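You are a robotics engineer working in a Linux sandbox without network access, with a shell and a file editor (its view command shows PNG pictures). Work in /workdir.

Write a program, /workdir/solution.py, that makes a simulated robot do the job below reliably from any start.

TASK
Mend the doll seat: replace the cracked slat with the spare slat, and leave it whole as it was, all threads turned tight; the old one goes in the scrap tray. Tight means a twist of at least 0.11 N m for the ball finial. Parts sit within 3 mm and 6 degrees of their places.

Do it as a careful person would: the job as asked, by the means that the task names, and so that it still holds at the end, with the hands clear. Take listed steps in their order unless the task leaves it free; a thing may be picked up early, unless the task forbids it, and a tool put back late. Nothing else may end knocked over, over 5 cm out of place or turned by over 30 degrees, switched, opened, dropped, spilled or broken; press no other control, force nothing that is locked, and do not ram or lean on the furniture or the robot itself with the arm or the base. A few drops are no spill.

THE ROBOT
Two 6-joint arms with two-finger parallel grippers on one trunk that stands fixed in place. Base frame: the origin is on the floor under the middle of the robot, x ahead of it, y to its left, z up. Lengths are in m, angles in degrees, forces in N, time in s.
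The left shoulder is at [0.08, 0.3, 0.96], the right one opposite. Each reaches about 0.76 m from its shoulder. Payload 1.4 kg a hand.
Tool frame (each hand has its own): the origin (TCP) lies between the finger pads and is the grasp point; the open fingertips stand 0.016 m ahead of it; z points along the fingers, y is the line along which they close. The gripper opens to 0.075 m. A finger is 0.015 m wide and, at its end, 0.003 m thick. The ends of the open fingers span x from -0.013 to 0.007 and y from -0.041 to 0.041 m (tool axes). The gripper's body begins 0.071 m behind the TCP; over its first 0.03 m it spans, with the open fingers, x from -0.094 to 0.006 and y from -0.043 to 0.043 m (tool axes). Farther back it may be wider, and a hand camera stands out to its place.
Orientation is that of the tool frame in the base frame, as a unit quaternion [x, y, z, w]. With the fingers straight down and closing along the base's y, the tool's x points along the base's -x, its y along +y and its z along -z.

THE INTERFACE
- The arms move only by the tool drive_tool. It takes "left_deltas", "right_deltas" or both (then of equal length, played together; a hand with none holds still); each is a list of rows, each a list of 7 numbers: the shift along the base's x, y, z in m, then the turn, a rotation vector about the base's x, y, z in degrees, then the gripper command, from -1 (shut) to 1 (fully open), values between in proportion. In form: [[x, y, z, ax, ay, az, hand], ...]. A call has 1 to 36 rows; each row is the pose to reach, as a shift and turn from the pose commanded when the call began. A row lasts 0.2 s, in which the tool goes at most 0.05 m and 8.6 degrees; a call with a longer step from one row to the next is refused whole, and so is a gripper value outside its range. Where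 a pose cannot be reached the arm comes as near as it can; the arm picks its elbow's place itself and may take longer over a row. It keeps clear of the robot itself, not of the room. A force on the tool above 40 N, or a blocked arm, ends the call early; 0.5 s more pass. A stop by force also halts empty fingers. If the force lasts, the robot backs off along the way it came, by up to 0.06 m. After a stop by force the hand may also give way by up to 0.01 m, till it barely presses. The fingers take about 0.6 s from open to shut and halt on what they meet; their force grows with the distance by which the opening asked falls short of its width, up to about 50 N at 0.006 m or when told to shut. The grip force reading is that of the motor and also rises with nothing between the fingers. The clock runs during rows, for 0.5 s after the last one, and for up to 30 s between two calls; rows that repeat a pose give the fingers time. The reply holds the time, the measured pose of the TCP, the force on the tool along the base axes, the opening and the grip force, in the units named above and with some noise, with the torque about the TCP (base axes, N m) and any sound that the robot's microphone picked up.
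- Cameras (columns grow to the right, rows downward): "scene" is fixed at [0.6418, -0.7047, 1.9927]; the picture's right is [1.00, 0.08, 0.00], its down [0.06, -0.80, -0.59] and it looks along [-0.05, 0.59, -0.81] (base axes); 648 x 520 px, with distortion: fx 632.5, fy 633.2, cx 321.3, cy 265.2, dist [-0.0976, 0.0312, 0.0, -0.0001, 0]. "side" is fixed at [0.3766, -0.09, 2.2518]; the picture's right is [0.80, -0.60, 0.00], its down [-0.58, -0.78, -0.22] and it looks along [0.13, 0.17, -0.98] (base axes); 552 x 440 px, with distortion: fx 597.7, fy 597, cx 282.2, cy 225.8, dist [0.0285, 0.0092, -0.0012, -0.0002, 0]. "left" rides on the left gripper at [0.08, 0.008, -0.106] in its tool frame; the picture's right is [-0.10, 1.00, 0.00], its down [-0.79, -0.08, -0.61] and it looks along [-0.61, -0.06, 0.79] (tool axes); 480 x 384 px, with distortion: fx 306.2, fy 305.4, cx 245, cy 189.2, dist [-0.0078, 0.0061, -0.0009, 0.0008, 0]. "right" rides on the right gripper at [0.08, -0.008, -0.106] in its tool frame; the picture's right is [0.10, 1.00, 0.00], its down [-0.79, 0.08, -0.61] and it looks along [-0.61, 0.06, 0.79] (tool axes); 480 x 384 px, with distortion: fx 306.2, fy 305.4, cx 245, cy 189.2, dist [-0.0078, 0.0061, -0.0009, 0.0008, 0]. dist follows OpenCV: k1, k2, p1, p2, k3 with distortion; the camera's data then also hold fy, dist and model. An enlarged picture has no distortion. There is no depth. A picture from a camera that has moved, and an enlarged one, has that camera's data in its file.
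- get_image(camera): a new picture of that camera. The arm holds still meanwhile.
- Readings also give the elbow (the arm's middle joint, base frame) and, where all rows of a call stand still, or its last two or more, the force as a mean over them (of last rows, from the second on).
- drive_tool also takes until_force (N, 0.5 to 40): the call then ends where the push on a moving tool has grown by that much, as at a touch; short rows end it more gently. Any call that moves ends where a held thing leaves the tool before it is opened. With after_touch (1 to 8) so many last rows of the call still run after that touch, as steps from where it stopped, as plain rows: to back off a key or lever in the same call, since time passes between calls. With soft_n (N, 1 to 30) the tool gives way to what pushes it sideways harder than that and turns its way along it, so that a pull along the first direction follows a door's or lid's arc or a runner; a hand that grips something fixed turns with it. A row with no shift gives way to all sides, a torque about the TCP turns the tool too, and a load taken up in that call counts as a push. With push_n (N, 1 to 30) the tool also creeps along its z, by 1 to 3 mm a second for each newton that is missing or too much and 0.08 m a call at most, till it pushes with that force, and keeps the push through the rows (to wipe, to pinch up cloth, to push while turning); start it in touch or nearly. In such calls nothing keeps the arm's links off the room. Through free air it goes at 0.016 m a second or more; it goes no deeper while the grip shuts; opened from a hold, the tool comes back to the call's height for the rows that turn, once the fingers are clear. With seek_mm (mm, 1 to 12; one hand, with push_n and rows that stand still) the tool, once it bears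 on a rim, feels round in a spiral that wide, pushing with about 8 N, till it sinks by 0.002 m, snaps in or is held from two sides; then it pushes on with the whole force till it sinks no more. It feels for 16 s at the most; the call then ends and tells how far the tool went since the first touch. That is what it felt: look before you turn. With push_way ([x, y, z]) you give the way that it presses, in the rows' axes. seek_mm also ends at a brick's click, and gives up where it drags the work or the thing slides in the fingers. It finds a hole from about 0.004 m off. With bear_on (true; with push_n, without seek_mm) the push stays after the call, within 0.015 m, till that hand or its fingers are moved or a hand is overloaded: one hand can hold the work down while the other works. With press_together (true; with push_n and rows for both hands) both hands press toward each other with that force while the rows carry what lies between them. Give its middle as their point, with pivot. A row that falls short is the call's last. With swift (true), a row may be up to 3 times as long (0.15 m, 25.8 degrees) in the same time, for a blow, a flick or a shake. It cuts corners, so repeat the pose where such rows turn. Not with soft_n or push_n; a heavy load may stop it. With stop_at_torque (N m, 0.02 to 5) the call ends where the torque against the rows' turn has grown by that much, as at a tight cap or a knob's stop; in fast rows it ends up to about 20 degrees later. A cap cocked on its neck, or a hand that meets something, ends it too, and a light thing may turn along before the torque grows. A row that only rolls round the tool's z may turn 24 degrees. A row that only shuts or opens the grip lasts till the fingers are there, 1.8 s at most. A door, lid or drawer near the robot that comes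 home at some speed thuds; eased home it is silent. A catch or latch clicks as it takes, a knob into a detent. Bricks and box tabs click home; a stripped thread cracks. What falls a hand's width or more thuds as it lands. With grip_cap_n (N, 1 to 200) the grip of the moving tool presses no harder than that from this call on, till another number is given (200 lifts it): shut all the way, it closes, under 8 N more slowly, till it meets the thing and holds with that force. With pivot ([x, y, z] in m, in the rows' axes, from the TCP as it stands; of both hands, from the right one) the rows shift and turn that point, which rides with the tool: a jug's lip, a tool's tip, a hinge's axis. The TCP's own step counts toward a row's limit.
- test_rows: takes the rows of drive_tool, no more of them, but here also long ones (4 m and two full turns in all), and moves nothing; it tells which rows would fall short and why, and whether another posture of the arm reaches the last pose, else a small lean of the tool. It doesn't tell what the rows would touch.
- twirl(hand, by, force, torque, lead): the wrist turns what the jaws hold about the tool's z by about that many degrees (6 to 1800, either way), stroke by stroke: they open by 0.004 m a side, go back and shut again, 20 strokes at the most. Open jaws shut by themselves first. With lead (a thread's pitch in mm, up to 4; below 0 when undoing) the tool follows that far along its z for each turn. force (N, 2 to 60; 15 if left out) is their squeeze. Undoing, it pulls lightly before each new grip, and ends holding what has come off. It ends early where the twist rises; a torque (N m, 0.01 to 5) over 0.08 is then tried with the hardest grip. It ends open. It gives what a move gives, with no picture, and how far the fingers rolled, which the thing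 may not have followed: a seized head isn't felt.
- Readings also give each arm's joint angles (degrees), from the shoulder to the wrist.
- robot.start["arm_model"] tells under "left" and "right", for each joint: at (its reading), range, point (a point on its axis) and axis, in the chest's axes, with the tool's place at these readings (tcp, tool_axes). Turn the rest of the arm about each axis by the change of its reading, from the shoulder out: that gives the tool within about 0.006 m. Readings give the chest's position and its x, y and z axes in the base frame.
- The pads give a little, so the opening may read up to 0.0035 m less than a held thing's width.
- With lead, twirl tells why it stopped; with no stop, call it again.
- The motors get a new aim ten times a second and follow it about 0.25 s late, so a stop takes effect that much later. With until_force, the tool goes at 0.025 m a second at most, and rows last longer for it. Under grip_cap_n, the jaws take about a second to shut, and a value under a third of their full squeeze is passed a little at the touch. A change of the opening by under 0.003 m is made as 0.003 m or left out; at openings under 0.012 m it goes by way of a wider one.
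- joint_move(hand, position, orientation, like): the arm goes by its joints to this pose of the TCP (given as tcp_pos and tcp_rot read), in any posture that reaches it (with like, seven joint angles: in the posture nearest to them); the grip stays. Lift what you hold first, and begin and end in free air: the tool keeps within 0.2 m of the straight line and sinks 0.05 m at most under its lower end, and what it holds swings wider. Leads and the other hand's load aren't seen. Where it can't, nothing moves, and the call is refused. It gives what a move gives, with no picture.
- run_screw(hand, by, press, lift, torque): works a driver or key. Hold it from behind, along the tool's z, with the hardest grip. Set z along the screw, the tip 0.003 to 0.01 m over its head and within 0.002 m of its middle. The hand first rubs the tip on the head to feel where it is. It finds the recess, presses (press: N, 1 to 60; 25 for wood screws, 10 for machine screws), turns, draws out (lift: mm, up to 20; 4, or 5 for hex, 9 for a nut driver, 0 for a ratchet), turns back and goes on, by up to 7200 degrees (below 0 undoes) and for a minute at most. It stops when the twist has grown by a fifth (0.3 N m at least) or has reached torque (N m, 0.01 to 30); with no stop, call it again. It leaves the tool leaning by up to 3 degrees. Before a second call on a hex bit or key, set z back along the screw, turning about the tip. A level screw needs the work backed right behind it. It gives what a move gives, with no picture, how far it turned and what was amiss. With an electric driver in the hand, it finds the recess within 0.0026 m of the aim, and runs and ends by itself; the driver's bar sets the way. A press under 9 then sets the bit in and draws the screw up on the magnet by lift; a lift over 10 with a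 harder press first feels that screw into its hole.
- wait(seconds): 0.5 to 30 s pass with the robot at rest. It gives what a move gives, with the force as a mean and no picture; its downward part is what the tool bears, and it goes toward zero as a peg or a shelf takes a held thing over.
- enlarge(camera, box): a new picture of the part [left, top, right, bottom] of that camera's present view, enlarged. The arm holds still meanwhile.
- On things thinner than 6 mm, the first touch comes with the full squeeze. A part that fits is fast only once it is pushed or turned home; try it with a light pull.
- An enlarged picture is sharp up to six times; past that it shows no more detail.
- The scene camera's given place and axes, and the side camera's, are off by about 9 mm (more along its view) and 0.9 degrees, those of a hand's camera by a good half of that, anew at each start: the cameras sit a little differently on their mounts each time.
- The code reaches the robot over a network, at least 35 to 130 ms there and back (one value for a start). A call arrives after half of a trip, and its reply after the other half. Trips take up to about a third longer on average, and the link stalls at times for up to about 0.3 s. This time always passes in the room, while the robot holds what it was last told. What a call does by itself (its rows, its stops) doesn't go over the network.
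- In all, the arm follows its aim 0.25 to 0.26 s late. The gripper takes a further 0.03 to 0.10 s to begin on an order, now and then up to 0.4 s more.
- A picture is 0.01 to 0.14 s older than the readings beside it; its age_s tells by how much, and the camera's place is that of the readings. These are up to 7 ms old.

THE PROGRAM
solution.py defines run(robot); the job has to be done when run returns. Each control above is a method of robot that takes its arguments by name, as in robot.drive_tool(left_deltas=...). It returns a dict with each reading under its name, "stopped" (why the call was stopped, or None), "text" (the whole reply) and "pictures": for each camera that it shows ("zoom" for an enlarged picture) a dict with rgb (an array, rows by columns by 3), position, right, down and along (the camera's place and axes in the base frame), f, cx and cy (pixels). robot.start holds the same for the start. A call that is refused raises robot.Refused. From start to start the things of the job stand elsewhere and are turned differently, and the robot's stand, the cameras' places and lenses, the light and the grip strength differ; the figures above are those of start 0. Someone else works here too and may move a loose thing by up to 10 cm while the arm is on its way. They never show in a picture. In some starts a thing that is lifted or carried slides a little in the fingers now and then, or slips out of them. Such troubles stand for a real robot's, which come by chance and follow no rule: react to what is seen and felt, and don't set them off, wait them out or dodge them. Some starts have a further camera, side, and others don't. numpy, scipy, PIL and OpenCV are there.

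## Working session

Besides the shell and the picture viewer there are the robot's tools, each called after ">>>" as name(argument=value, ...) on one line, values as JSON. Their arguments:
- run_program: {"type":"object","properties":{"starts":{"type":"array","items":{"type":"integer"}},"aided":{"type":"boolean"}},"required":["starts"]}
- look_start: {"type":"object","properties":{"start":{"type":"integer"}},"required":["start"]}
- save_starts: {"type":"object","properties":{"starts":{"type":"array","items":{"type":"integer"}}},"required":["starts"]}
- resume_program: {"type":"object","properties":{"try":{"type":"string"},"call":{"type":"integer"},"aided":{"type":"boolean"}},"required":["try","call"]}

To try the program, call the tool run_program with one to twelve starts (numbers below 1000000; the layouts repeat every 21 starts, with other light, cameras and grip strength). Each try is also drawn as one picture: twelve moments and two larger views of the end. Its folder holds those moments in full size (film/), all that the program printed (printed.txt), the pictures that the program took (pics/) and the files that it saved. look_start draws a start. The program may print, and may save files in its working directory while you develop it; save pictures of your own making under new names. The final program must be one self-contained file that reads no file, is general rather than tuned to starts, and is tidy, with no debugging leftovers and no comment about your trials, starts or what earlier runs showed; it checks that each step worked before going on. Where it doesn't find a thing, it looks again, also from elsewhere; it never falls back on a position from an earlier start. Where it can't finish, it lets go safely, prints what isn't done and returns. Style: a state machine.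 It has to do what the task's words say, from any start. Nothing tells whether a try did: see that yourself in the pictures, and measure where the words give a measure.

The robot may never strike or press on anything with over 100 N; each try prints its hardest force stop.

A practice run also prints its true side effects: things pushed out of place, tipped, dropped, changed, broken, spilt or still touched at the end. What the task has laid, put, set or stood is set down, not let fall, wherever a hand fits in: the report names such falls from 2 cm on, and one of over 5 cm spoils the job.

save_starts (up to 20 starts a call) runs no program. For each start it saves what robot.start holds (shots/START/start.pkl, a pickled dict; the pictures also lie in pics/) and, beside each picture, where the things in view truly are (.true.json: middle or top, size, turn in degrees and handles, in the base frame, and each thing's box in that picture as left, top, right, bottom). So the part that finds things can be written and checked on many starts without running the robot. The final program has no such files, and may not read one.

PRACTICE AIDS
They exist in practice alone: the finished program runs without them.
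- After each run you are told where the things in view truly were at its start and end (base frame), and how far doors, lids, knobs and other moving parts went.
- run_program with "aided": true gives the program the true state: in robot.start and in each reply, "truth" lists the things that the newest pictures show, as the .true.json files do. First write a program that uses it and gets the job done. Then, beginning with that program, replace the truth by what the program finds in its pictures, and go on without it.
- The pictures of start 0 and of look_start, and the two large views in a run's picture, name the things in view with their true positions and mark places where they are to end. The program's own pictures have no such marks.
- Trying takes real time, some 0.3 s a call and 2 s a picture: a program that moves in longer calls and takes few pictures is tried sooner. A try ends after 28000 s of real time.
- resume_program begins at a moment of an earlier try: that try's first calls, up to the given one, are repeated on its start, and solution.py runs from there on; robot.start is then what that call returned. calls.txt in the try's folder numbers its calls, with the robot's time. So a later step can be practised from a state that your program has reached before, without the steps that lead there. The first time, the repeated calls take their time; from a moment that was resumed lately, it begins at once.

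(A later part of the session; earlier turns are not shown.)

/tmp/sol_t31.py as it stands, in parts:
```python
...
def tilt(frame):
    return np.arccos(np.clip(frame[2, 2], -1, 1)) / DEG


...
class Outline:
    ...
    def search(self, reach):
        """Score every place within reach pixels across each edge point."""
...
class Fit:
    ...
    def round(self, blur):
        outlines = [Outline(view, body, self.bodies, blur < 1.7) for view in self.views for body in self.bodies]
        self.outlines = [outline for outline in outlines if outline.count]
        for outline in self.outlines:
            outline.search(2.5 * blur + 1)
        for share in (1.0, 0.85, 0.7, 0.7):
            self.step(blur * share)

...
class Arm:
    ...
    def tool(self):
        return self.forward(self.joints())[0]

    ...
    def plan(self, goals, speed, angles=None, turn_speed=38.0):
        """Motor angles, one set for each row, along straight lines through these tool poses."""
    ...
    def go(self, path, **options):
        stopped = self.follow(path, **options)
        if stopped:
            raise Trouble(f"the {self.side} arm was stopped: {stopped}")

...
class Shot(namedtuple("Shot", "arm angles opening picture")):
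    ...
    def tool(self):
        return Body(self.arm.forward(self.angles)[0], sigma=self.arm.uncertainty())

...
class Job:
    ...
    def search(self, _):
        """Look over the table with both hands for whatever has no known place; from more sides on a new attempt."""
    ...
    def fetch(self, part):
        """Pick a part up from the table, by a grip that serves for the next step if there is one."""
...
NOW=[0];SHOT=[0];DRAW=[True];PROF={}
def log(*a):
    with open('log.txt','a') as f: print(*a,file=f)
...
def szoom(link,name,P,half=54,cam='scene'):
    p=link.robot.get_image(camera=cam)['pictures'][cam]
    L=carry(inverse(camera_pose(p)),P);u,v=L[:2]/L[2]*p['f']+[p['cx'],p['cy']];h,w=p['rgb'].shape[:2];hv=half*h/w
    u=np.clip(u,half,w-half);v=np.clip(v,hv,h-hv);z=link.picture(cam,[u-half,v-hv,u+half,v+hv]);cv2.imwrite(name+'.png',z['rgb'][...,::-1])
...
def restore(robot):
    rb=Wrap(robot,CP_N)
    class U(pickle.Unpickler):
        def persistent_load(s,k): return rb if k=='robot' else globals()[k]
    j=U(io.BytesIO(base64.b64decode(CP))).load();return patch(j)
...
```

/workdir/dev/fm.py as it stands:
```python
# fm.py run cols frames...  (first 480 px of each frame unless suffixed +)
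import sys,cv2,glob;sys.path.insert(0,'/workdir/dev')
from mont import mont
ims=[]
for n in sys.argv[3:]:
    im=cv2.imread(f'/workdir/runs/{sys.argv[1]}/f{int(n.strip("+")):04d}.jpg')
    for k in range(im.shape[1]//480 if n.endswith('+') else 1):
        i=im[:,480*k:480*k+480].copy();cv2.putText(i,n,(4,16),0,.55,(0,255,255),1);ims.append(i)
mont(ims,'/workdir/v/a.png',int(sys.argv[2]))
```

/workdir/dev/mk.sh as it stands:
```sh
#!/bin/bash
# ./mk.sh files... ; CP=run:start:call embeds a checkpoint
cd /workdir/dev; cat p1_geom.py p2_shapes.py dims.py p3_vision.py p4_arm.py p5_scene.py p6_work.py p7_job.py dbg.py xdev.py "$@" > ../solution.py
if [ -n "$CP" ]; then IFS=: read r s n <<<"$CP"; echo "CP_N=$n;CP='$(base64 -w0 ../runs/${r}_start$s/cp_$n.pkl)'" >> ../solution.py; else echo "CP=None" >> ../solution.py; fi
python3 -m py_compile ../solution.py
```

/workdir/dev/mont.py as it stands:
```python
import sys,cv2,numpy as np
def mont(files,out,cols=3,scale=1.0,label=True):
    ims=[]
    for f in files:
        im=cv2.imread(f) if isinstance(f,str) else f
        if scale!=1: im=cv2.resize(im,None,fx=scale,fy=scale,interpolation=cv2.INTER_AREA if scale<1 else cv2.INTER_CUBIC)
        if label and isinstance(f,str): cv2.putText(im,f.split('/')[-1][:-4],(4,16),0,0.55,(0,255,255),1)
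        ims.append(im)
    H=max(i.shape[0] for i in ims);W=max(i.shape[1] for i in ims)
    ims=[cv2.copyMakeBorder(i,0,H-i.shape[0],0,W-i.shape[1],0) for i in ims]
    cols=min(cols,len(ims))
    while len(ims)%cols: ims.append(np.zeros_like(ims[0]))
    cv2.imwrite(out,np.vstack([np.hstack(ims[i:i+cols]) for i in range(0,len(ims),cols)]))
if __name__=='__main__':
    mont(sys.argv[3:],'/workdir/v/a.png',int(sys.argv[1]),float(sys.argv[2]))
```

```bash
cd /workdir/dev; cat > t50.py <<'E'
import sys,glob,re
for r in sys.argv[1:]:
  for d in sorted(glob.glob(f'../runs/{r}_start*')):
    L=open(d+'/log.txt').read().split('\n');tag='';out={}
    for i,l in enumerate(L):
        if l.startswith('## cp'): tag=' '.join(l.split()[3:-1])
        m=re.match(r'\d+ out (\S+) \[(.*)\]',l)
        if m and 'finial' not in tag:
            t=re.search(r"'doll se', \d+, \d+, (\d+), \S+, (\d+)\)",L[i+1]);e=[float(v) for v in m[2].split()]
            out.setdefault(tag,[]).append((float(m[1]),e[3],e[4],(int(t[1])-815,int(t[2])) if t else None))
    print(d[8:],' | '.join(k.split()[1][:3]+' '+' '.join(f'{a:.0f}'+(f'!{t}r{b:.1f}p{c:.1f}' if t and (t[0] or t[1]) else '') for a,b,c,t in v) for k,v in out.items()))
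E
python3 t50.py 053 054; cat t42.py; cat p2_shapes.py dims.py
```

```text
053_start1 top 36 | top 40 30 | mid 36 40 27 | cra 35 38 38 23
053_start10 top 36 | top 37 28 | mid 36 38 27 | cra 37 38 41 19
053_start11 top 32 | top 41 26 | mid 40 40 21 | cra 36 38 39 22
053_start14 top 32 | top 38 29 | mid 40 42 20 | cra 36 39 40 23
053_start17 top 30 | top 40 25 | mid 38 40 22 | cra 36 40 39 20
053_start18 top 32 | top 41 26 | mid 42 40 19 | cra 40 41 39 14
053_start3 top 34 | top 39 27 | mid 40 40 22 | cra 39 40 40 16
053_start4 top 30 | top 37 28 | mid 39 40 21 | cra 36 40 42 15
053_start6 top 32 | top 42 28 | mid 39 39 24 | cra 38 38 40 19
053_start7 top 32 | top 41 28 | mid 40 39 24 | cra 37 40 40 20
053_start8 top 32 | top 41 28 | mid 38 39 24 | cra 40 39 39 17
053_start9 top 35 | top 39 28 | mid 39 38 25 | cra 37 38 40 20
054_start0 top 31 | top 40 29 | mid 37 39 26 | cra 19!(5, 4)r-1.6p1.5
054_start10 top 31 | top 42 23 | mid 40 38 21 | cra 38 39 39 17
054_start11 top 35 | top 41 27 | mid 40 39 23 | cra 38 38 38 22
054_start12 top 33 | top 40 23 | mid 37 41 23 | cra 37 38 39 22
054_start13 top 32 | top 39 29 | mid 39 38 23 | cra 37 38 39 20
054_start14 top 32 | top 39 30 | mid 39 39 24 | cra 38 39 41 17
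import sys,re
L=open(f'/workdir/runs/{sys.argv[1]}/log.txt').read().split('\n')
for i,l in enumerate(L):
    if 'PECK' in l:
        z=[int(x) for x in re.findall(r"'ball fi', \d+, \d+, (\d+)",L[i+1])];s=re.search(r"'doll se', (.*?)\)",L[i+1])
        print(re.sub(r'\s+',' ',l),'>',max(z) if z else 0,s and s[1])
    elif any(k in l for k in ('TRIAL','TROUBLE','EXC')) or (len(sys.argv)>2 and (' up ' in l or 'sink' in l)): print(l[:160])


# ---------------------------------------------------------------- shapes (sizes in mm)

UNKNOWN, GREEN, WOOD, IVORY, STEEL, RED, HOLE, HAND = range(8)


class Solid:
    """A convex piece of one material."""

    def __init__(self, points, material):
        self.material = material
        points = np.asarray(points, float) * MM
        hull = ConvexHull(points)
        self.points = points[hull.vertices]
        first = np.unique(hull.equations.round(6), axis=0, return_index=True)[1]
        self.planes = hull.equations[first]
        self.centre = (points.min(0) + points.max(0)) / 2
        self.radius = np.linalg.norm(points - self.centre, axis=1).max()
        normal = hull.equations[:, :3]
        edges = []
        for face, others in enumerate(hull.neighbors):
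            for corner, other in enumerate(others):
                if other > face and normal[face] @ normal[other] < 0.99999:
                    ends = np.delete(hull.simplices[face], corner)
                    edges.append([points[ends[0]], points[ends[1]], normal[face], normal[other]])
        self.edges = np.array(edges)
        along = [np.linspace(a, b, int(np.linalg.norm(b - a) / 0.008) + 2)[1:-1] for a, b in self.edges[:, :2]]
        self.rim = np.concatenate([self.points] + along)

    def distance(self, points):
        """At least how far outside each point lies; below zero inside."""
        return (points @ self.planes[:, :3].T + self.planes[:, 3]).max(-1)

    def hit(self, origin, rays):
        """Distance along each unit ray (inf where it misses) and the normal there."""
        reach = np.full(len(rays), np.inf)
        normals = np.zeros((len(rays), 3))
        to_centre = self.centre - origin
        near = np.nonzero(to_centre @ to_centre - (rays @ to_centre) ** 2 < self.radius ** 2)[0]
        if len(near):
            slope = rays[near] @ self.planes[:, :3].T
            slope[np.abs(slope) < 1e-12] = 1e-12
            cross = -(self.planes[:, :3] @ origin + self.planes[:, 3]) / slope
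            entries = np.where(slope < 0, cross, -np.inf)
            entry = entries.max(1)
            inside = (entry > 0) & (entry < np.where(slope > 0, cross, np.inf).min(1))
            reach[near[inside]] = entry[inside]
            normals[near[inside]] = self.planes[entries.argmax(1)[inside], :3]
        return reach, normals


def block(xs, ys, zs, material, bevel=0.0):
    """A box; bevel is cut off all its edges."""
    points = []
    for full in range(3):
        ranges = [sorted(ends) for ends in (xs, ys, zs)]
        ranges = [(a, b) if i == full else (a + bevel, b - bevel) for i, (a, b) in enumerate(ranges)]
        points += [(x, y, z) for x in ranges[0] for y in ranges[1] for z in ranges[2]]
    return Solid(np.unique(points, axis=0), material)


def plate(outline, half_thickness, material):
    """A convex outline in x and z, drawn out along y."""
    return Solid([(x, y, z) for x, z in outline for y in (-half_thickness, half_thickness)], material)


def turned(profile, material, x=0.0, y=0.0, sides=24):
    """A convex profile of (radius, z) spun about the upright through x, y."""
    angles = np.arange(sides) * 2 * np.pi / sides
    grow = 2 / (1 + np.cos(np.pi / sides))
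    return Solid([(x + grow * r * np.cos(a), y + grow * r * np.sin(a), z) for r, z in profile for a in angles],
                 material)

#DIMS

def seat_frame():
    """The seat without its loose parts. Origin: on the table between the posts; y points to the back."""
    solids = [block((-82, 82), (-131, 13), (52, 64), WOOD, 1.0)]
    for side in (-1, 1):
        solids += [block((side * 66, side * 80), (-10.9, 10.9), (62, 166), GREEN),
                   block((side * 58.1, side * 80), (-10.9, 10.9), (0, 54), GREEN),
                   turned([(3, 165), (3, 189)], STEEL, x=side * 72, sides=12)]
        solids += [block((side * 58.1, side * 66), (lip * 4.6, lip * 10.9), (62, 166), GREEN) for lip in (-1, 1)]
    return solids


def top_rail():
    bar = [(i * x, k * y, z) for i, k, z in product((-1, 1), (-1, 1), (0, 14)) for x, y in ((84, 9), (82, 11))]
    crest = plate([(41.5 * x, 33 - 19 * x * x) for x in np.linspace(-1, 1, 13)], 4, GREEN)
    return [Solid(bar, GREEN), crest] + [turned([(3.6, 13.9), (3.6, 14.03)], HOLE, x=x) for x in (-72, 72)]


def back_slat():
    tabs = [block((side * 57.7, side * 65.5), (-4, 4), (0, 34), GREEN) for side in (-1, 1)]
    cuts = np.linspace(-1, 1, 7)
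    return tabs + [plate([(57.7 * x, z) for x in ends for z in (8.7, 29.5 - 5.1 * x * x)], 4, GREEN)
                   for ends in zip(cuts, cuts[1:])]


def ball_finial():
    ball = [(11.95 * np.sin(a), 19.1 - 11.95 * np.cos(a)) for a in np.linspace(0.3, np.pi - 0.1, 12)]
    return [turned(profile, IVORY) for profile in (ball, [(7.9, 0), (7.9, 4.4), (6, 5.9)], [(6, 4.4), (6, 10)])]


def slat_stand():
    ridges = [block((-72, 72), (slot + side * 4.6, slot + side * 12.5), (8, 21), WOOD)
              for slot in (-90, -30, 30, 90) for side in (-1, 1)]
    return [block((-110, 110), (-140, 140), (0, 9), WOOD)] + ridges


def scrap_tray():
    solids = [block((-100, 100), (-75, 75), (0, 4), RED)]
    for side in (-1, 1):
        solids += [block((side * 97, side * 100), (-75, 75), (0, 35), RED),
                   block((-100, 100), (side * 72, side * 75), (0, 35), RED)]
    return solids


def finger(side):
    """One finger in tool axes, with its pad at y = 0."""
    sections = [(16.5, -6, 3.5), (-8, -25, 8), (-36, -49, 15.5), (-48, -68, 19), (-55, -95, 21), (-72, -95, 25)]
    rings = [[(x, side * y, z) for x in (back, 7) for y in (-0.3, thickness)] for z, back, thickness in sections]
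    return [Solid(lower + upper, HAND) for lower, upper in zip(rings, rings[1:])]


FRAME, STAND, TRAY = seat_frame(), slat_stand(), scrap_tray()
FINGERS = {side: finger(side) for side in (-1, 1)}
PALM = [block((-94, 9), (-45, 45), (-110, -64), HAND)]
WRIST = [block((9, 70), (-20, 20), (-130, -112), HAND), block((70, 106), (-27, 27), (-136, -97), HAND),
         turned([(32, -110), (32, -135)], HAND, x=-44, sides=8), turned([(62, -135), (62, -215)], HAND, x=-44, sides=8)]
FOREARM = [turned([(85, -130), (85, -215)], HAND, x=-44, sides=12)]
UNDER_SEAT = [block((-80, 80), (-129, 11), (0, 58), WOOD)]
TRUNK = [block((-100, 140), (-450, 450), (840, 920), HAND)]Traceback (most recent call last):
  File "/workdir/dev/t50.py", line 11, in <module>
    print(d[8:],' | '.join(k.split()[1][:3]+' '+' '.join(f'{a:.0f}'+(f'!{t}r{b:.1f}p{c:.1f}' if t and (t[0] or t[1]) else '') for a,b,c,t in v) for k,v in out.items()))
                ~~~~~~~~~~^^^^^^^^^^^^^^^^^^^^^^^^^^^^^^^^^^^^^^^^^^^^^^^^^^^^^^^^^^^^^^^^^^^^^^^^^^^^^^^^^^^^^^^^^^^^^^^^^^^^^^^^^^^^^^^^^^^^^^^^^^^^^^^^^^^^^^^^^^^^^
  File "/workdir/dev/t50.py", line 11, in <genexpr>
    print(d[8:],' | '.join(k.split()[1][:3]+' '+' '.join(f'{a:.0f}'+(f'!{t}r{b:.1f}p{c:.1f}' if t and (t[0] or t[1]) else '') for a,b,c,t in v) for k,v in out.items()))
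                           ~~~~~~~~~^^^
IndexError: list index out of range
```

```bash
cd /workdir/dev; cat > e33.py <<'E'
def run(robot):
    j=restore(robot);link=j.link;w=j.left;arm=w.arm;k=[0]
    orig=link.call
    def peek(tag):
        r=link.robot.get_image(camera='scene');k[0]+=1
        log('PEEK',tag,NOW[0],(arm.tool[:3,3]*1e3).round(),round(tilt(arm.tool)),[(*(np.array(t['centre'])*1e3).round().astype(int).tolist(),t['yaw'],t['tilt']) for t in r['truth'] if 'finial' in t['name']])
        szoom(link,f'z{k[0]:02d}',np.array([.63,.51,.76]),90)
    def call(name,**a):
        if name=='drive_tool' and 'left_deltas' in a and len(a['left_deltas'])>3:
            pass
        r=orig(name,**a)
        if name=='drive_tool': peek(len(a.get('left_deltas',[])))
        return r
    link.call=call
    move=arm.move
    def slow(*goals,speed=.1,**o):
        P=arm.plan(goals,speed)
        for i in range(0,len(P),3): arm.go(P[i:i+3])
    arm.move=slow
    peek('begin')
    try: j.fetch(j.scene.finials[1])
    except Trouble as e: log('T',e)
E
CP=054:12:950 ./mk.sh e33.py; L=../runs/054_start3/log.txt; sed -n '/## cp 1360/,/## cp 1446/p' $L | grep align | cut -c1-100 | head -8;  sed -n '/## cp 1549/,/## cp 1592/p' $L | grep -v look| cut -c1-130 | head -12
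```

```text
2056 align [-2.58  0.85 -6.39  1.12  0.61 -0.19]
2059 align [-1.05  1.81 -3.13 -0.84 -0.06  0.89]
2066 align [-2.74 -2.81 -2.54 -1.86  0.26 -1.7 ]
2073 align [ 2.01 -0.28  4.79 -0.4   0.04  0.06]
2074 align [-3.68 -1.56 -5.78 -0.88 -0.13 -0.51]
2076 align [ 3.5   1.01  2.55  0.39 -0.32  0.86]
2084 align [-1.96  1.25 -6.6  -1.09  0.45 -0.97]
2085 align [-4.29 -1.24 -0.27  0.17 -0.07  0.83]
## cp 1549 fetch left finial t=2245.5
2246 fetch by left [ -6.98   0.    27.66   0.   -34.     0.  ]
2256 align [-2.55 -1.58 -8.14 -0.28 -0.83  0.63]
2257 align [ 1.05  2.27 -1.11  0.33 -1.12 -0.11]
2259 align [ -3.47  -2.67 -16.8    0.67   0.98   0.46]
2262 align [ -4.77  -4.72 -16.11   0.89   0.9   -0.06]
2264 align [ -4.37  -4.69 -17.31   0.5    1.38   0.33]
2266 align [ -5.52  -6.76 -16.77   0.46   0.75  -0.77]
2268 align [ -5.22  -6.96 -17.93   0.29   0.62  -1.05]
2270 align [ -5.34  -6.82 -17.98   0.08   0.57  -0.84]
2272 align [ -4.92  -6.7  -19.51  -0.36   0.35  -1.42]
   REPLY 1573 the left forearm leant on something, up to 8 N 
```

>>> resume_program(try="054_start12", call=950, aided=true)

```text
start 12: the program ran to its end; ended at 1426 s after 31 calls; force stops 0; side effects: none; picture: runs/055_start12/film.png
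truly, at the start (base frame, m): doll seat frame middle [0.456, 0.121, 0.815], turned -70.0 degrees; spare slat middle [0.311, 0.411, 0.746], turned -58.0 degrees; back slat middle [0.512, 0.141, 0.835], turned -70.0 degrees; back slat middle [0.512, 0.141, 0.869], turned -70.0 degrees; top rail middle [0.512, 0.141, 0.903], turned -70.0 degrees; ball finial middle [0.487, 0.209, 0.916], turned -70.0 degrees; ball finial middle [0.537, 0.073, 0.916], turned -70.0 degrees; cracked slat middle [0.512, 0.141, 0.801], turned -70.0 degrees; scrap top [0.715, 0.013, 0.724], turned -45.0 degrees; slat stand middle [0.336, 0.427, 0.73], turned -58.0 degrees
truly, at the end (base frame, m): doll seat frame middle [0.444, 0.091, 0.815], turned -48.0 degrees; spare slat middle [0.488, 0.13, 0.801], turned 132.0 degrees; back slat middle [0.488, 0.13, 0.835], turned -48.0 degrees; back slat middle [0.488, 0.13, 0.869], turned -48.0 degrees; top rail middle [0.487, 0.13, 0.903], turned -48.0 degrees; ball finial middle [0.465, 0.395, 0.744], turned -45.0 degrees; ball finial middle [0.599, 0.539, 0.735], turned 165.0 degrees; cracked slat middle [0.708, 0.011, 0.728], turned 112.0 degrees; scrap top [0.72, 0.017, 0.724], turned -45.0 degrees; letter board middle [0.53, 0.523, 0.514], turned -45.0 degrees; slat stand middle [0.337, 0.427, 0.73], turned -58.0 degrees; spindle stand middle [0.537, 0.516, 0.42], turned -45.0 degrees; thumb nut middle [0.511, 0.383, 0.429], turned 45.0 degrees; thumb nut middle [0.475, 0.419, 0.429], turned 45.0 degrees; thumb nut middle [0.44, 0.454, 0.429], turned 45.0 degrees; rose tray board middle [0.771, 0.283, 0.437], turned -45.0 degrees
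```

```bash
cd /workdir/dev; cut -c1-200 ../runs/055_start12/log.txt; ls ../runs/055_start12/
```

```text
PEEK begin 0 [465. 155. 938.] 170 [(465, 395, 744, -45.0, 0), (649, 506, 735, -48.0, 0)]
0 fetch by left [ -1.03  -4.81  24.18  24.43 -30.2   75.2 ]
PEEK 2 1413.0 [465. 155. 938.] 170 [(465, 395, 744, -45.0, 0), (649, 506, 735, -48.0, 0)]
PEEK 18 1417.5 [636. 520. 973.] 135 [(465, 395, 744, -45.0, 0), (649, 506, 735, -48.0, 0)]
      look#964 [ 0.6 -0.6 -0.3  2.3  2.  -4.3] seat [488. 128.] -47 
PEEK 5 1420.4 [639. 510. 907.] 138 [(465, 395, 744, -45.0, 0), (649, 506, 735, -48.0, 0)]
PEEK 4 1422.0 [635. 514. 839.] 142 [(465, 395, 744, -45.0, 0), (649, 506, 735, -48.0, 0)]
PEEK 5 1423.9 [639. 511. 781.] 144 [(465, 395, 744, -45.0, 0), (599, 539, 735, 165.0, 180)]
PEEK 2 1425.1 [642. 512. 781.] 143 [(465, 395, 744, -45.0, 0), (599, 539, 735, 165.0, 180)]
      look#981 [ 0.6 -0.6 -0.3  2.3  2.  -4.3] seat [488. 128.] -47 leftfi:0/35
T the left finial is not to be seen
calls.txt
f0964.jpg
f0981.jpg
film
film.png
log.txt
pics
printed.txt
solution.py
z01.png
z02.png
z03.png
z04.png
z05.png
z06.png
z07.png
```

View /workdir/runs/054_start3/film.png

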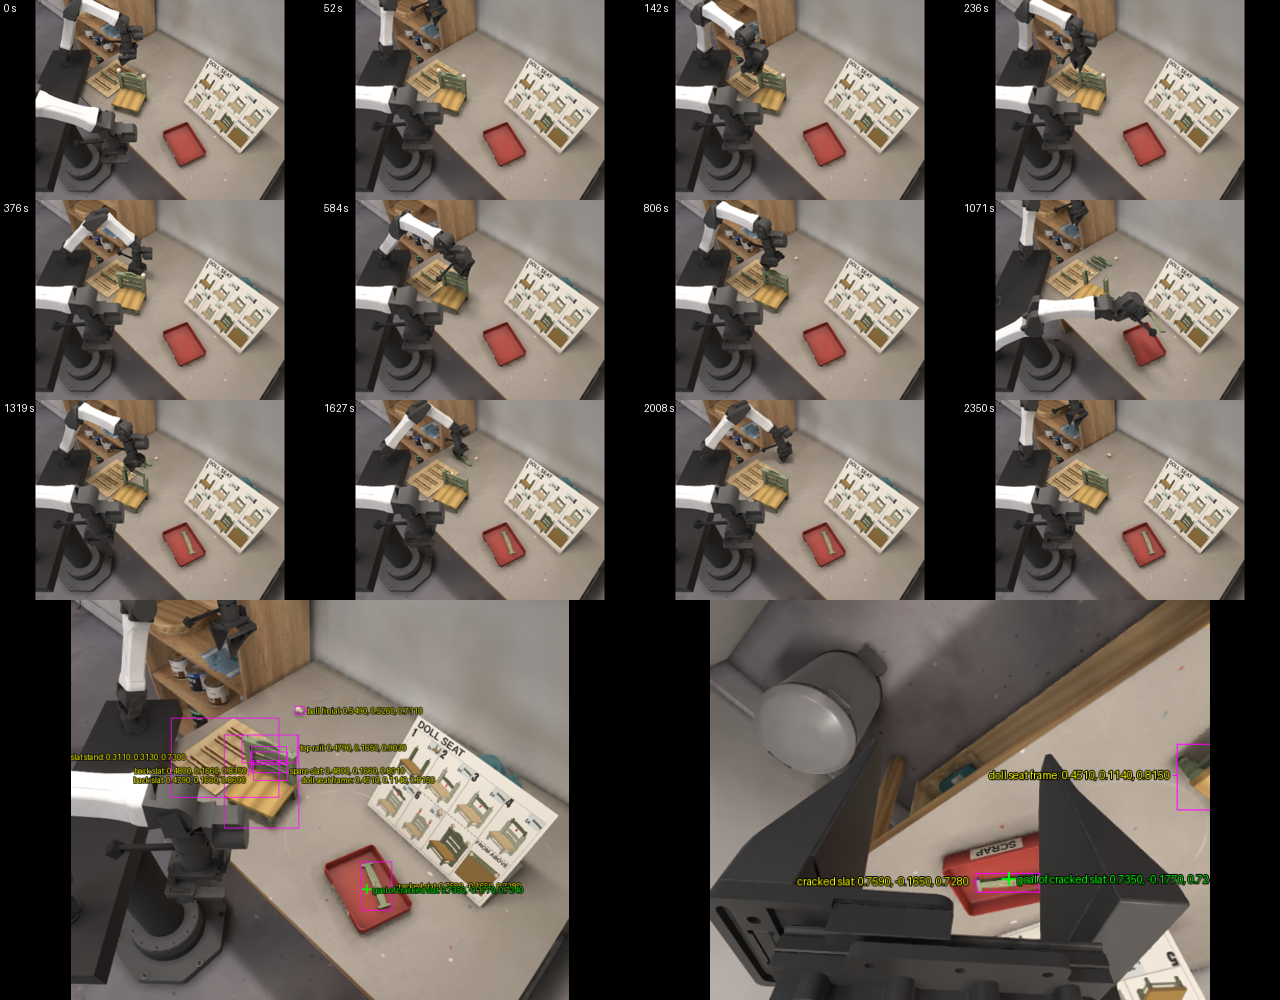

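```bash
cd /workdir/dev; L=../runs/054_start3/log.txt; sed -n '/## cp 1360/,/## cp 1446/p' $L | cut -c1-130 | sed 's/seat \[[^]]*\] -27//' | head -34; python3 fm.py 054_start3 3 1367 1369 1376 1383 1385 1387
```

```text
## cp 1360 fetch left finial t=2046.4
   REPLY 1361 left hand would fall short row 1, 2, 3, 4 (row 1: joint 4 at its end (1 is at the shoulder); short by 0.126 m and 15
2046 fetch by left [-10.94   0.    20.6    0.   -77.     0.  ]
      look#1366 [-1.1  0.2 -0.2 -1.2 -0.  -0.2]  leftfi:19/19
      look#1368 [-1.3  0.2 -0.3 -1.3 -0.6 -0.5]  leftfi:35/37
2056 align [-2.58  0.85 -6.39  1.12  0.61 -0.19]
      look#1370 [-1.1  0.1 -0.1 -1.3 -0.4 -0.6]  leftfi:39/42
2059 align [-1.05  1.81 -3.13 -0.84 -0.06  0.89]
      look#1377 [-1.3  0.1 -0.1 -1.3 -0.5 -0.2]  leftfi:41/44
2066 align [-2.74 -2.81 -2.54 -1.86  0.26 -1.7 ]
      look#1384 [-1.4  0.2 -0.1 -1.4 -0.6 -0.3]  leftfi:42/42
2073 align [ 2.01 -0.28  4.79 -0.4   0.04  0.06]
      look#1386 [-1.3  0.1 -0.  -1.3 -0.5 -0.2]  leftfi:36/41
2074 align [-3.68 -1.56 -5.78 -0.88 -0.13 -0.51]
      look#1388 [-1.3  0.1  0.1 -1.4 -0.5 -0.4]  leftfi:36/40
2076 align [ 3.5   1.01  2.55  0.39 -0.32  0.86]
      look#1395 [-1.4  0.   0.  -1.3 -0.3 -0.3]  leftfi:31/38
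2084 align [-1.96  1.25 -6.6  -1.09  0.45 -0.97]
      look#1397 [-1.4 -0.   0.2 -1.3 -0.2 -0.4]  leftfi:34/38
2085 align [-4.29 -1.24 -0.27  0.17 -0.07  0.83]
      look#1404 [-1.4  0.   0.2 -1.4 -0.2 -0.2]  leftfi:41/44
2092 align [-0.73  0.52 -0.23  0.04 -0.75 -1.02]
      look#1411 [-1.4  0.   0.2 -1.4 -0.3 -0.1]  leftfi:37/43
2099 align [-2.08 -2.09 -0.3  -0.33 -0.11 -0.04]
      look#1418 [-1.1 -0.   0.2 -1.3 -0.  -0.3]  leftfi:39/42
2106 align [-0.67 -0.32 -0.48 -0.36 -1.28  1.55]
      look#1425 [-1.3 -0.   0.1 -1.4 -0.1  0.1]  leftfi:41/45
2112 align [-2.17 -1.68 -2.63 -0.6  -0.98 -1.72]
      look#1432 [-1.4 -0.1  0.1 -1.4  0.2  0. ]  leftfi:34/38
2119 align [-5.62 -3.46 -7.82 -1.63 -0.69 -0.11]
      look#1434 [-1.3 -0.1  0.3 -1.6  0.9  0.3]  leftfi:36/38
2120 align [ 0.82  3.35  4.   -2.01 -1.27 -0.34]
      look#1436 [-1.2 -0.2  0.4 -1.6  1.8  0. ]  leftfi:42/45
2122 align [-3.3  -2.7  -8.14 -2.92 -0.67  1.02][ WARN:0@0.015] global loadsave.cpp:275 findDecoder imread_('/workdir/runs/054_start3/f1367.jpg'): can't open/read file: check file path/integrity
Traceback (most recent call last):
  File "/workdir/dev/fm.py", line 8, in <module>
    i=im[:,480*k:480*k+480].copy();cv2.putText(i,n,(4,16),0,.55,(0,255,255),1);ims.append(i)
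      ~~^^^^^^^^^^^^^^^^^^^
TypeError: 'NoneType' object is not subscriptable
```

View /workdir/v/a.png

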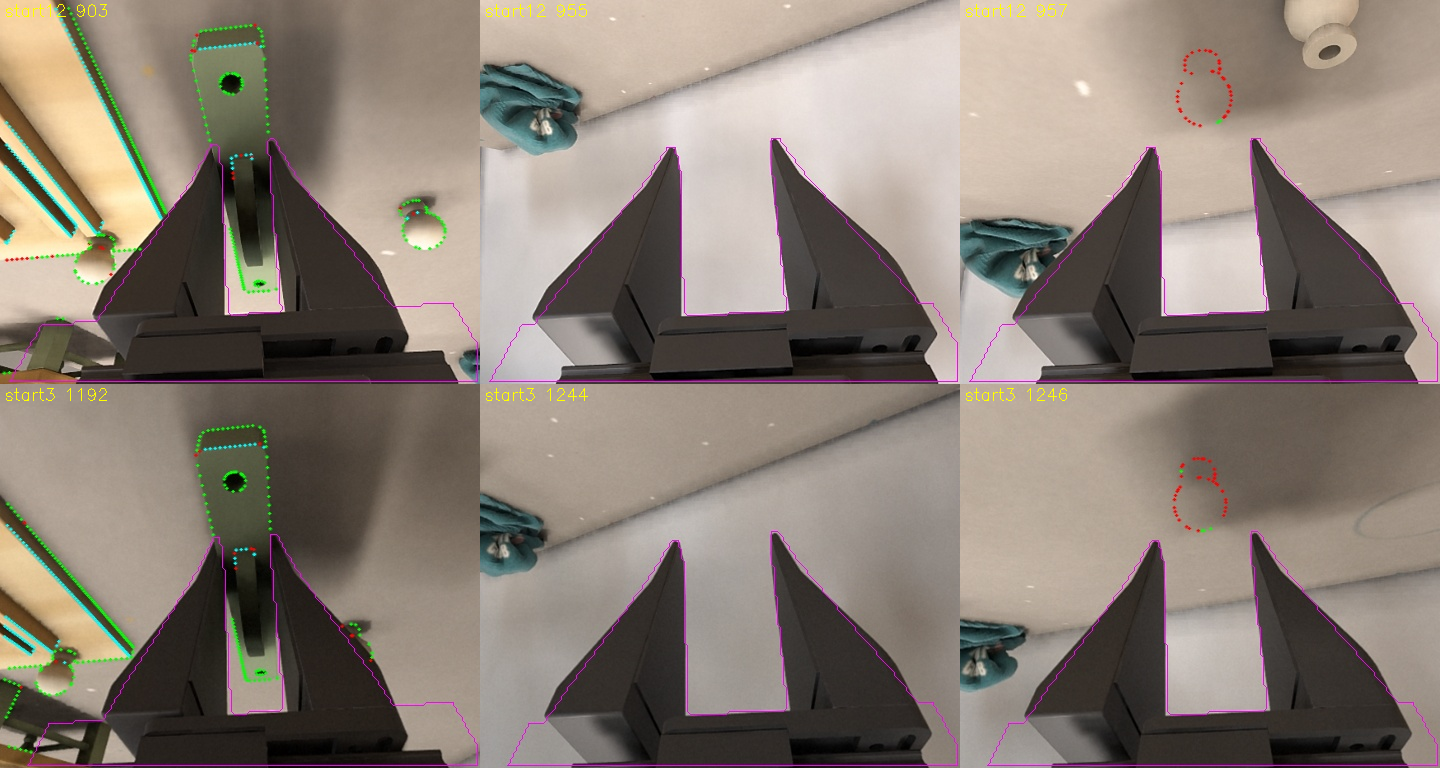

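```bash
cd /workdir/dev; cat p3_vision.py
```

```text
# ---------------------------------------------------------------- pictures and pose fitting

class Body:
    """A frame, with or without a shape, whose pose in its parent is known up to sigma."""

    def __init__(self, local, shape=(), parent=None, sigma=None):
        self.shape = shape
        self.place(local, parent, sigma)

    def place(self, local, parent=None, sigma=None):
        self.local, self.expected, self.parent, self.sigma = local, local, parent, sigma

    @property
    def world(self):
        return self.local if self.parent is None else self.parent.world @ self.local

    def lineage(self):
        return [self] + (self.parent.lineage() if self.parent else [])


def clearance(movers, obstacles, least=0.04):
    """The narrowest gap between two sets of bodies, if it is under least."""
    for mover in movers:
        for obstacle in obstacles:
            there = inverse(obstacle.world) @ mover.world
            back = inverse(there)
            for one in mover.shape:
                centre = carry(there, one.centre)
                for other in obstacle.shape:
                    if other.distance(centre) < one.radius + least:
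                        least = min(least, other.distance(carry(there, one.rim)).min(),
                                    one.distance(carry(back, other.rim)).min())
    return least


def ramp(values, low, high):
    return np.clip((values - low) / (high - low), 0, 1)


def chroma(rgb):
    logs = np.log(rgb + 8)
    return np.stack([logs[..., 1] - logs[..., 0], logs[..., 1] - logs[..., 2]], -1)


class View:
    """One picture without its distortion, its material maps and the camera that took it."""

    def __init__(self, picture, camera, neutral=None, screens=()):
        self.camera, self.screens = camera, list(screens)
        self.focal = np.array([picture["f"], picture.get("fy", picture["f"])])
        self.middle = np.array([picture["cx"], picture["cy"]]) - 0.5
        self.rgb = np.asarray(picture["rgb"], np.float32)
        self.size = np.array(self.rgb.shape[1::-1])
        if "dist" in picture:
            matrix = np.diag([*self.focal, 1.0])
            matrix[:2, 2] = self.middle
            maps = cv2.initUndistortRectifyMap(matrix, np.array(picture["dist"], float), None, matrix,
                                               tuple(self.size), cv2.CV_32FC1)
            self.rgb = cv2.remap(self.rgb, *maps, cv2.INTER_CUBIC, borderMode=cv2.BORDER_REPLICATE).clip(0, 255)
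        smooth = cv2.GaussianBlur(self.rgb, (0, 0), 0.9)
        colour = chroma(smooth)
        self.neutral = self.table_colour(smooth, colour) if neutral is None else neutral
        cool, yellow = np.moveaxis(colour - self.neutral, -1, 0)
        green, lit = cool + 0.55 * yellow, ramp(smooth[..., 1], 10, 20)
        self.maps = {GREEN: ramp(green, 0.10, 0.15) * ramp(yellow, 0.04, 0.11) * ramp(smooth[..., 0], 245, 230) * lit,
                     RED: ramp(green, -0.2, -0.32) * lit}
        plain = 1 - np.maximum(self.maps[GREEN], self.maps[RED])
        self.maps[WOOD] = plain * ramp(yellow, 0.07, 0.13) * ramp(green, -0.13, -0.07) * lit
        self.maps[IVORY] = plain * np.maximum(ramp(yellow, 0.33, 0.26), ramp(green, 0.05, 0.02)) * lit
        self.maps[STEEL], self.maps[HOLE] = plain, np.ones_like(plain)

    @staticmethod
    def table_colour(rgb, colour):
        """The commonest chroma among the fairly bright, greyish pixels."""
        grey = (rgb.max(2) < 245) & (rgb[..., 1] > 0.6 * np.percentile(rgb[..., 1], 70))
        grey &= (np.abs(colour[..., 0] + 0.07) < 0.13) & (np.abs(colour[..., 1] - 0.08) < 0.16)
        if grey.sum() < 100:
            return np.array([-0.07, 0.08])
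        samples = colour[grey][::5]
        mode = np.median(samples, 0)
        for _ in range(5):
            weights = np.exp(-((samples - mode) ** 2).sum(1) / (2 * 0.025 ** 2)) + 1e-9
            mode = weights @ samples / weights.sum()
        return mode

    def project(self, points):
        local = carry(inverse(self.camera.world), points)
        return local[..., :2] / np.maximum(local[..., 2:], 1e-3) * self.focal + self.middle

    def rays(self, pixels):
        local = np.c_[(np.atleast_2d(pixels) - self.middle) / self.focal, np.ones(len(np.atleast_2d(pixels)))]
        return local / np.linalg.norm(local, axis=1, keepdims=True) @ self.camera.world[:3, :3].T

    def contains(self, pixels, border=0):
        return ((pixels >= border) & (pixels <= self.size - 1 - border)).all(-1)

    def shows(self, point):
        return bool(self.contains(self.project(point)))

    def box(self, point, zoom):
        """The part of the picture round this point that is to be enlarged."""
        half = self.size / 2 / zoom
        middle = np.clip(self.project(point), half, self.size - half)
        return [*(middle - half), *(middle + half)]

    def cast(self, bodies, pixels):
        """Distance, material and normal of what these pixels should show."""
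        rays = self.rays(pixels)
        reach, material, normal = np.full(len(rays), np.inf), np.zeros(len(rays), int), np.zeros((len(rays), 3))
        for body in list(bodies) + self.screens:
            frame = body.world
            origin, local = carry(inverse(frame), self.camera.world[:3, 3]), rays @ frame[:3, :3]
            for solid in body.shape:
                distance, face = solid.hit(origin, local)
                nearer = distance < reach
                reach[nearer], material[nearer] = distance[nearer], solid.material
                normal[nearer] = face[nearer] @ frame[:3, :3].T
        return reach, material, normal


def read_image(image, pixels):
    return cv2.remap(image, pixels.astype(np.float32), None, cv2.INTER_LINEAR, borderMode=cv2.BORDER_REPLICATE)


class Outline:
    """Points on those edges of one body that a view should show, and where it does show them."""

    SPACING = 5.0
    STEP = 0.5

    def __init__(self, view, body, bodies, creases):
        self.view, self.body = view, body
        frame, eye = body.world, view.camera.world[:3, 3]
        edges = np.concatenate([solid.edges for solid in body.shape])
        sight = carry(inverse(frame), eye) - edges[:, 0]
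        facing = np.einsum("ij,ikj->ik", sight, edges[:, 2:]) > 0
        sharp = np.einsum("ij,ij->i", edges[:, 2], edges[:, 3]) < 0.6
        depth = carry(inverse(view.camera.world) @ frame, edges[:, :2])[..., 2]
        edges = edges[((facing.sum(1) == 1) | (facing.all(1) & sharp)) & (depth.min(1) > 0.02)]
        ends = view.project(carry(frame, edges[:, :2]))
        lengths = np.linalg.norm(ends[:, 1] - ends[:, 0], axis=1) + 1e-9
        walked = np.cumsum(lengths)
        marks = np.arange(self.SPACING / 2, lengths.sum(), self.SPACING)
        index = np.searchsorted(walked, marks)
        part = 1 - (walked[index] - marks) / lengths[index]
        points = edges[index, 0] + part[:, None] * (edges[index, 1] - edges[index, 0])
        pixels = view.project(carry(frame, points))
        keep = view.contains(pixels, 4)
        index, points, pixels = index[keep], points[keep], pixels[keep]
        self.count = 0
        if not len(points):
            return
        along = (ends[index, 1] - ends[index, 0]) / lengths[index, None]
        across = along[:, ::-1] * [-1, 1]
        sides = np.concatenate([pixels + k * across for k in (-0.2, 0.2, -2.0, 2.0, -4.0, 4.0)])
        reach, material, normal = view.cast(bodies, sides)
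        reach, material, normal = reach.reshape(6, -1), material.reshape(6, -1), normal.reshape(6, -1, 3)
        distance = np.linalg.norm(carry(frame, points) - eye, axis=1)
        keep = (np.abs(reach[:2].min(0) - distance) < 1.5 * MM + 2 * distance / view.focal[0])
        keep &= (material != HAND).all(0) & (material[2] == material[0]) & (material[3] == material[1])
        border = material[0] != material[1]
        bend = np.einsum("ij,ij->i", normal[2], normal[3]) < 0.8
        even = np.einsum("kij,kij->ki", normal[:2], normal[2:4]).min(0) > 0.9
        keep &= border | (creases & bend & even)
        self.points, self.pixels, self.across = points[keep], pixels[keep], across[keep]
        self.materials, self.border, self.count = material[:2, keep], border[keep], int(keep.sum())

    def search(self, reach):
        """Score every place within reach pixels across each edge point."""
        view, pad = self.view, int(2 / self.STEP)
        places = np.arange(-np.ceil(reach) - 2, np.ceil(reach) + 2 + self.STEP / 2, self.STEP)
        line = self.pixels[:, None] + places[:, None] * self.across[:, None]
        along = (self.across[:, ::-1] * [-1, 1])[:, None]

        def profile(image):
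            return sum(read_image(image, line + k * along) for k in (-1.6, 0, 1.6)) / 3

        rgb = profile(view.rgb)
        change = (rgb[:, pad + 1:1 - pad] - rgb[:, pad - 1:-1 - pad]) + 0.5 * (
            rgb[:, pad + 2:2 - pad] - rgb[:, pad - 2:-2 - pad])
        level = (rgb[:, :-2 * pad] + rgb[:, 2 * pad:]).mean(2) / 2 + 15
        grey = change.mean(2, keepdims=True)
        contrast = np.sqrt(grey[..., 0] ** 2 + 2 * ((change - grey) ** 2).mean(2))
        left, right = contrast[:, :-2], contrast[:, 2:]
        centre = contrast[:, 1:-1]
        peak = (centre >= left) & (centre > right)
        nudge = np.where(peak, (left - right) / (2 * np.minimum(left + right - 2 * centre, -1e-6)), 0)
        self.places = places[pad + 1:-pad - 1] + nudge * self.STEP
        strength = centre / level[:, 1:-1]
        fit = np.ones_like(strength)
        maps = {material: profile(view.maps[material]) for material in set(self.materials.ravel()) - {UNKNOWN}}
        for side, part in enumerate((slice(1, -2 * pad - 1), slice(2 * pad + 1, -1))):
            mine, other = self.materials[side], self.materials[1 - side]
            for material, shown in maps.items():
                fit[mine == material] *= 0.04 + 0.96 * shown[mine == material][:, part]
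                if material in (GREEN, WOOD, RED):
                    rows = (mine == UNKNOWN) & (other == material)
                    fit[rows] *= 1 - 0.96 * shown[rows][:, part]
        self.scores = peak * fit * strength ** 2 / (strength ** 2 + 0.1 ** 2) * view.contains(line[:, pad + 1:-pad - 1], 1)

    def pull(self, blur):
        """How far each point is from the edge it most likely belongs to, and how sure that is."""
        now = ((self.view.project(carry(self.body.world, self.points)) - self.pixels) * self.across).sum(1)
        misses = self.places - now[:, None]
        weights = self.scores * np.exp(-0.5 * (misses / blur) ** 2)
        total = weights.sum(1)
        return (weights * misses).sum(1) / (total + 1e-9), total / (total + 0.15)

    def slopes(self, free):
        """Change of each point's place across its edge with each free pose."""
        camera = self.view.camera.world
        world = carry(self.body.world, self.points)
        local = carry(inverse(camera), world)
        scaled = self.across * self.view.focal / local[:, 2:]
        push = np.c_[scaled, -(scaled * local[:, :2]).sum(1) / local[:, 2]] @ camera[:3, :3].T
        result = np.zeros((self.count, 6 * len(free)))
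        for sign, chain in ((1, self.body.lineage()), (-1, self.view.camera.lineage())):
            for body in chain:
                if body in free:
                    frame, at = body.world, 6 * free.index(body)
                    result[:, at:at + 3] += sign * push @ frame[:3, :3]
                    result[:, at + 3:at + 6] += sign * np.cross(world - frame[:3, 3], push) @ frame[:3, :3]
        return result


class Fit:
    """Moves every body and camera that has a sigma until the modelled edges lie on the pictured ones."""

    def __init__(self, views, bodies, blur=8.0):
        self.views, self.bodies = views, bodies
        chains = [b for start in list(bodies) + [v.camera for v in views] for b in start.lineage()]
        self.free = [b for b in dict.fromkeys(chains) if b.sigma is not None]
        while blur > 1.0:
            self.round(blur)
            blur *= 0.55
        self.round(0.8)

    def round(self, blur):
        outlines = [Outline(view, body, self.bodies, blur < 1.7) for view in self.views for body in self.bodies]
        self.outlines = [outline for outline in outlines if outline.count]
        for outline in self.outlines:
            outline.search(2.5 * blur + 1)
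        for share in (1.0, 0.85, 0.7, 0.7):
            self.step(blur * share)

    def step(self, blur):
        trust = np.concatenate([body.sigma ** -2.0 for body in self.free])
        drift = np.concatenate([gap(np.eye(4), inverse(body.expected) @ body.local) for body in self.free])
        matrix, vector = np.diag(trust), -trust * drift
        for outline in self.outlines:
            miss, sure = outline.pull(blur)
            slopes = outline.slopes(self.free)
            weights = sure * np.where(outline.border, 1.0, 0.5) / (0.5 + blur) ** 2
            matrix += slopes.T @ (slopes * weights[:, None])
            vector += slopes.T @ (weights * miss)
        self.covariance = np.linalg.inv(matrix)
        for body, change in zip(self.free, (self.covariance @ vector).reshape(-1, 6)):
            body.local = body.local @ moved(np.eye(4), change)

    def support(self, *bodies):
        """How many of these bodies' expected border points lie on an edge, and how many are expected."""
        found = [outline.pull(1.0)[1][outline.border] > 0.5 for outline in self.outlines if outline.body in bodies]
        found = np.concatenate(found) if found else np.zeros(0)
        return int(found.sum()), len(found)

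    def score(self, bodies=None):
        """Edge points found, less those missed; creases count half."""
        return sum(((outline.pull(1.0)[1] - 0.4) * np.where(outline.border, 1.0, 0.5)).sum()
                   for outline in self.outlines if bodies is None or outline.body in bodies)


CELL = 0.008
AREA = np.stack(np.meshgrid(np.arange(-0.05, 1.05, CELL), np.arange(-0.6, 0.95, CELL), indexing="ij"), -1)


def marks(root, bodies):
    """Points spread through the coloured solids of a group, in its root's frame, by material and height."""
    found = {}
    for body in bodies:
        for solid in body.shape:
            if solid.material in (GREEN, WOOD, RED):
                ranges = zip(solid.points.min(0), solid.points.max(0))
                axes = [np.linspace(a, b, 2 * int((b - a) / 0.018 + 1) + 1)[1::2] for a, b in ranges]
                points = np.stack(np.meshgrid(*axes), -1).reshape(-1, 3)
                frame = pose(root.world[:3, 3] * [0, 0, 1], root.world[:3, :3]) @ inverse(root.world) @ body.world
                for point in carry(frame, points[solid.distance(points) < 2 * MM]):
                    found.setdefault((solid.material, round(point[2] / 0.015) * 0.015), []).append(point[:2])
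    return found


def guesses(view, root, bodies, others, allowed, count):
    """The likeliest allowed poses of a group that keeps its height and its way up, judged by its colours alone."""
    pixels = np.stack(np.meshgrid(*[np.arange(0, size, 4) for size in view.size]), -1)
    known = view.cast(others, pixels.reshape(-1, 2))[1].reshape(pixels.shape[:2])
    coloured = np.maximum(view.maps[GREEN], view.maps[WOOD])
    pad, (rows, columns) = 24, AREA.shape[:2]
    turns = np.arange(0, 360, 10)
    scores = np.zeros((len(turns), rows, columns), np.float32)
    for (material, height), points in marks(root, bodies).items():
        hidden = cv2.dilate(np.isin(known, (material, HAND)).astype(np.float32), np.ones((3, 3)))
        hidden = cv2.resize(hidden, tuple(view.size))
        image = (1.6 * view.maps[material] + 0.4 * coloured * (material != RED) - 1) * (1 - hidden)
        at = view.project(np.dstack([AREA, np.full((rows, columns), height)]))
        layer = np.pad(read_image(cv2.blur(image, (5, 5)), at) * view.contains(at), pad)
        for score, angle in zip(scores, turns):
            for i, j in np.round(np.array(points) @ turn(z=angle)[:2, :2].T / CELL).astype(int) + pad:
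                score += layer[i:i + rows, j:j + columns]
    found, scores[:, ~allowed(AREA)] = [], -np.inf
    for _ in range(count):
        k, i, j = np.unravel_index(scores.argmax(), scores.shape)
        frame = shift(*AREA[i, j], root.world[2, 3]) @ turn(z=turns[k]) @ pose(matrix=root.world[:3, :3])
        found.append((float(scores[k, i, j]), frame))
        scores[np.arange(k - 2, k + 3) % len(turns), max(i - 4, 0):i + 5, max(j - 4, 0):j + 5] = -np.inf
    return found


def ball_guesses(view, others, radius, height, allowed, count):
    """The likeliest allowed places of a pale ball with its middle at this height, judged by its round outline."""
    pixels = np.stack(np.meshgrid(*[np.arange(6, size - 6, 2) for size in view.size]), -1)
    rays, eye = view.rays(pixels.reshape(-1, 2)).reshape(*pixels.shape[:2], 3), view.camera.world[:3, 3]
    middles = eye + rays * (height - eye[2]) / np.minimum(rays[..., 2:], -0.3)
    across = np.cross(rays, view.camera.world[:3, 1])
    across /= np.linalg.norm(across, axis=2, keepdims=True)
    image, steps, pale = np.log(cv2.GaussianBlur(view.rgb, (0, 0), 0.8) + 10), [], []
    for angle in np.arange(16) * np.pi / 8:
        out = radius * (np.cos(angle) * across + np.sin(angle) * np.cross(rays, across))
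        inner, outer = view.project(middles + 0.8 * out), view.project(middles + 1.2 * out)
        steps.append(np.linalg.norm(read_image(image, inner) - read_image(image, outer), axis=2))
        pale.append(read_image(view.maps[IVORY], inner))
    known = view.cast(others, pixels[::2, ::2].reshape(-1, 2))[1].reshape(pixels[::2, ::2].shape[:2])
    hidden = cv2.dilate(np.isin(known, (IVORY, HAND)).astype(np.float32), np.ones((3, 3)))
    scores = np.percentile(steps, 25, axis=0) * np.mean(pale, axis=0) * (1 - cv2.resize(hidden, pixels.shape[1::-1]))
    found, scores[~allowed(middles)] = [], -1
    for _ in range(count):
        row, column = np.unravel_index(scores.argmax(), scores.shape)
        found.append((float(scores[row, column]), middles[row, column]))
        scores[np.linalg.norm(middles - middles[row, column], axis=2) < 2 * radius] = -1
    return found


def blemish(view, slat):
    """How strongly a line across the slat's face stands out."""
    side = np.sign(carry(inverse(slat.world), view.camera.world[:3, 3])[1])
    x, z = np.meshgrid(np.arange(-0.05, 0.05, 0.0005), np.arange(0.011, 0.023, 0.0005))
    points = carry(slat.world, np.dstack([x, np.full_like(x, side * 0.004), z]))
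    face = np.log(read_image(cv2.GaussianBlur(view.rgb, (0, 0), 1.2), view.project(points)) + 10)
    unevenness = np.linalg.norm(face - median_filter(face, (1, 25, 1)), axis=2)
    return float(np.median(unevenness.max(1)))
```

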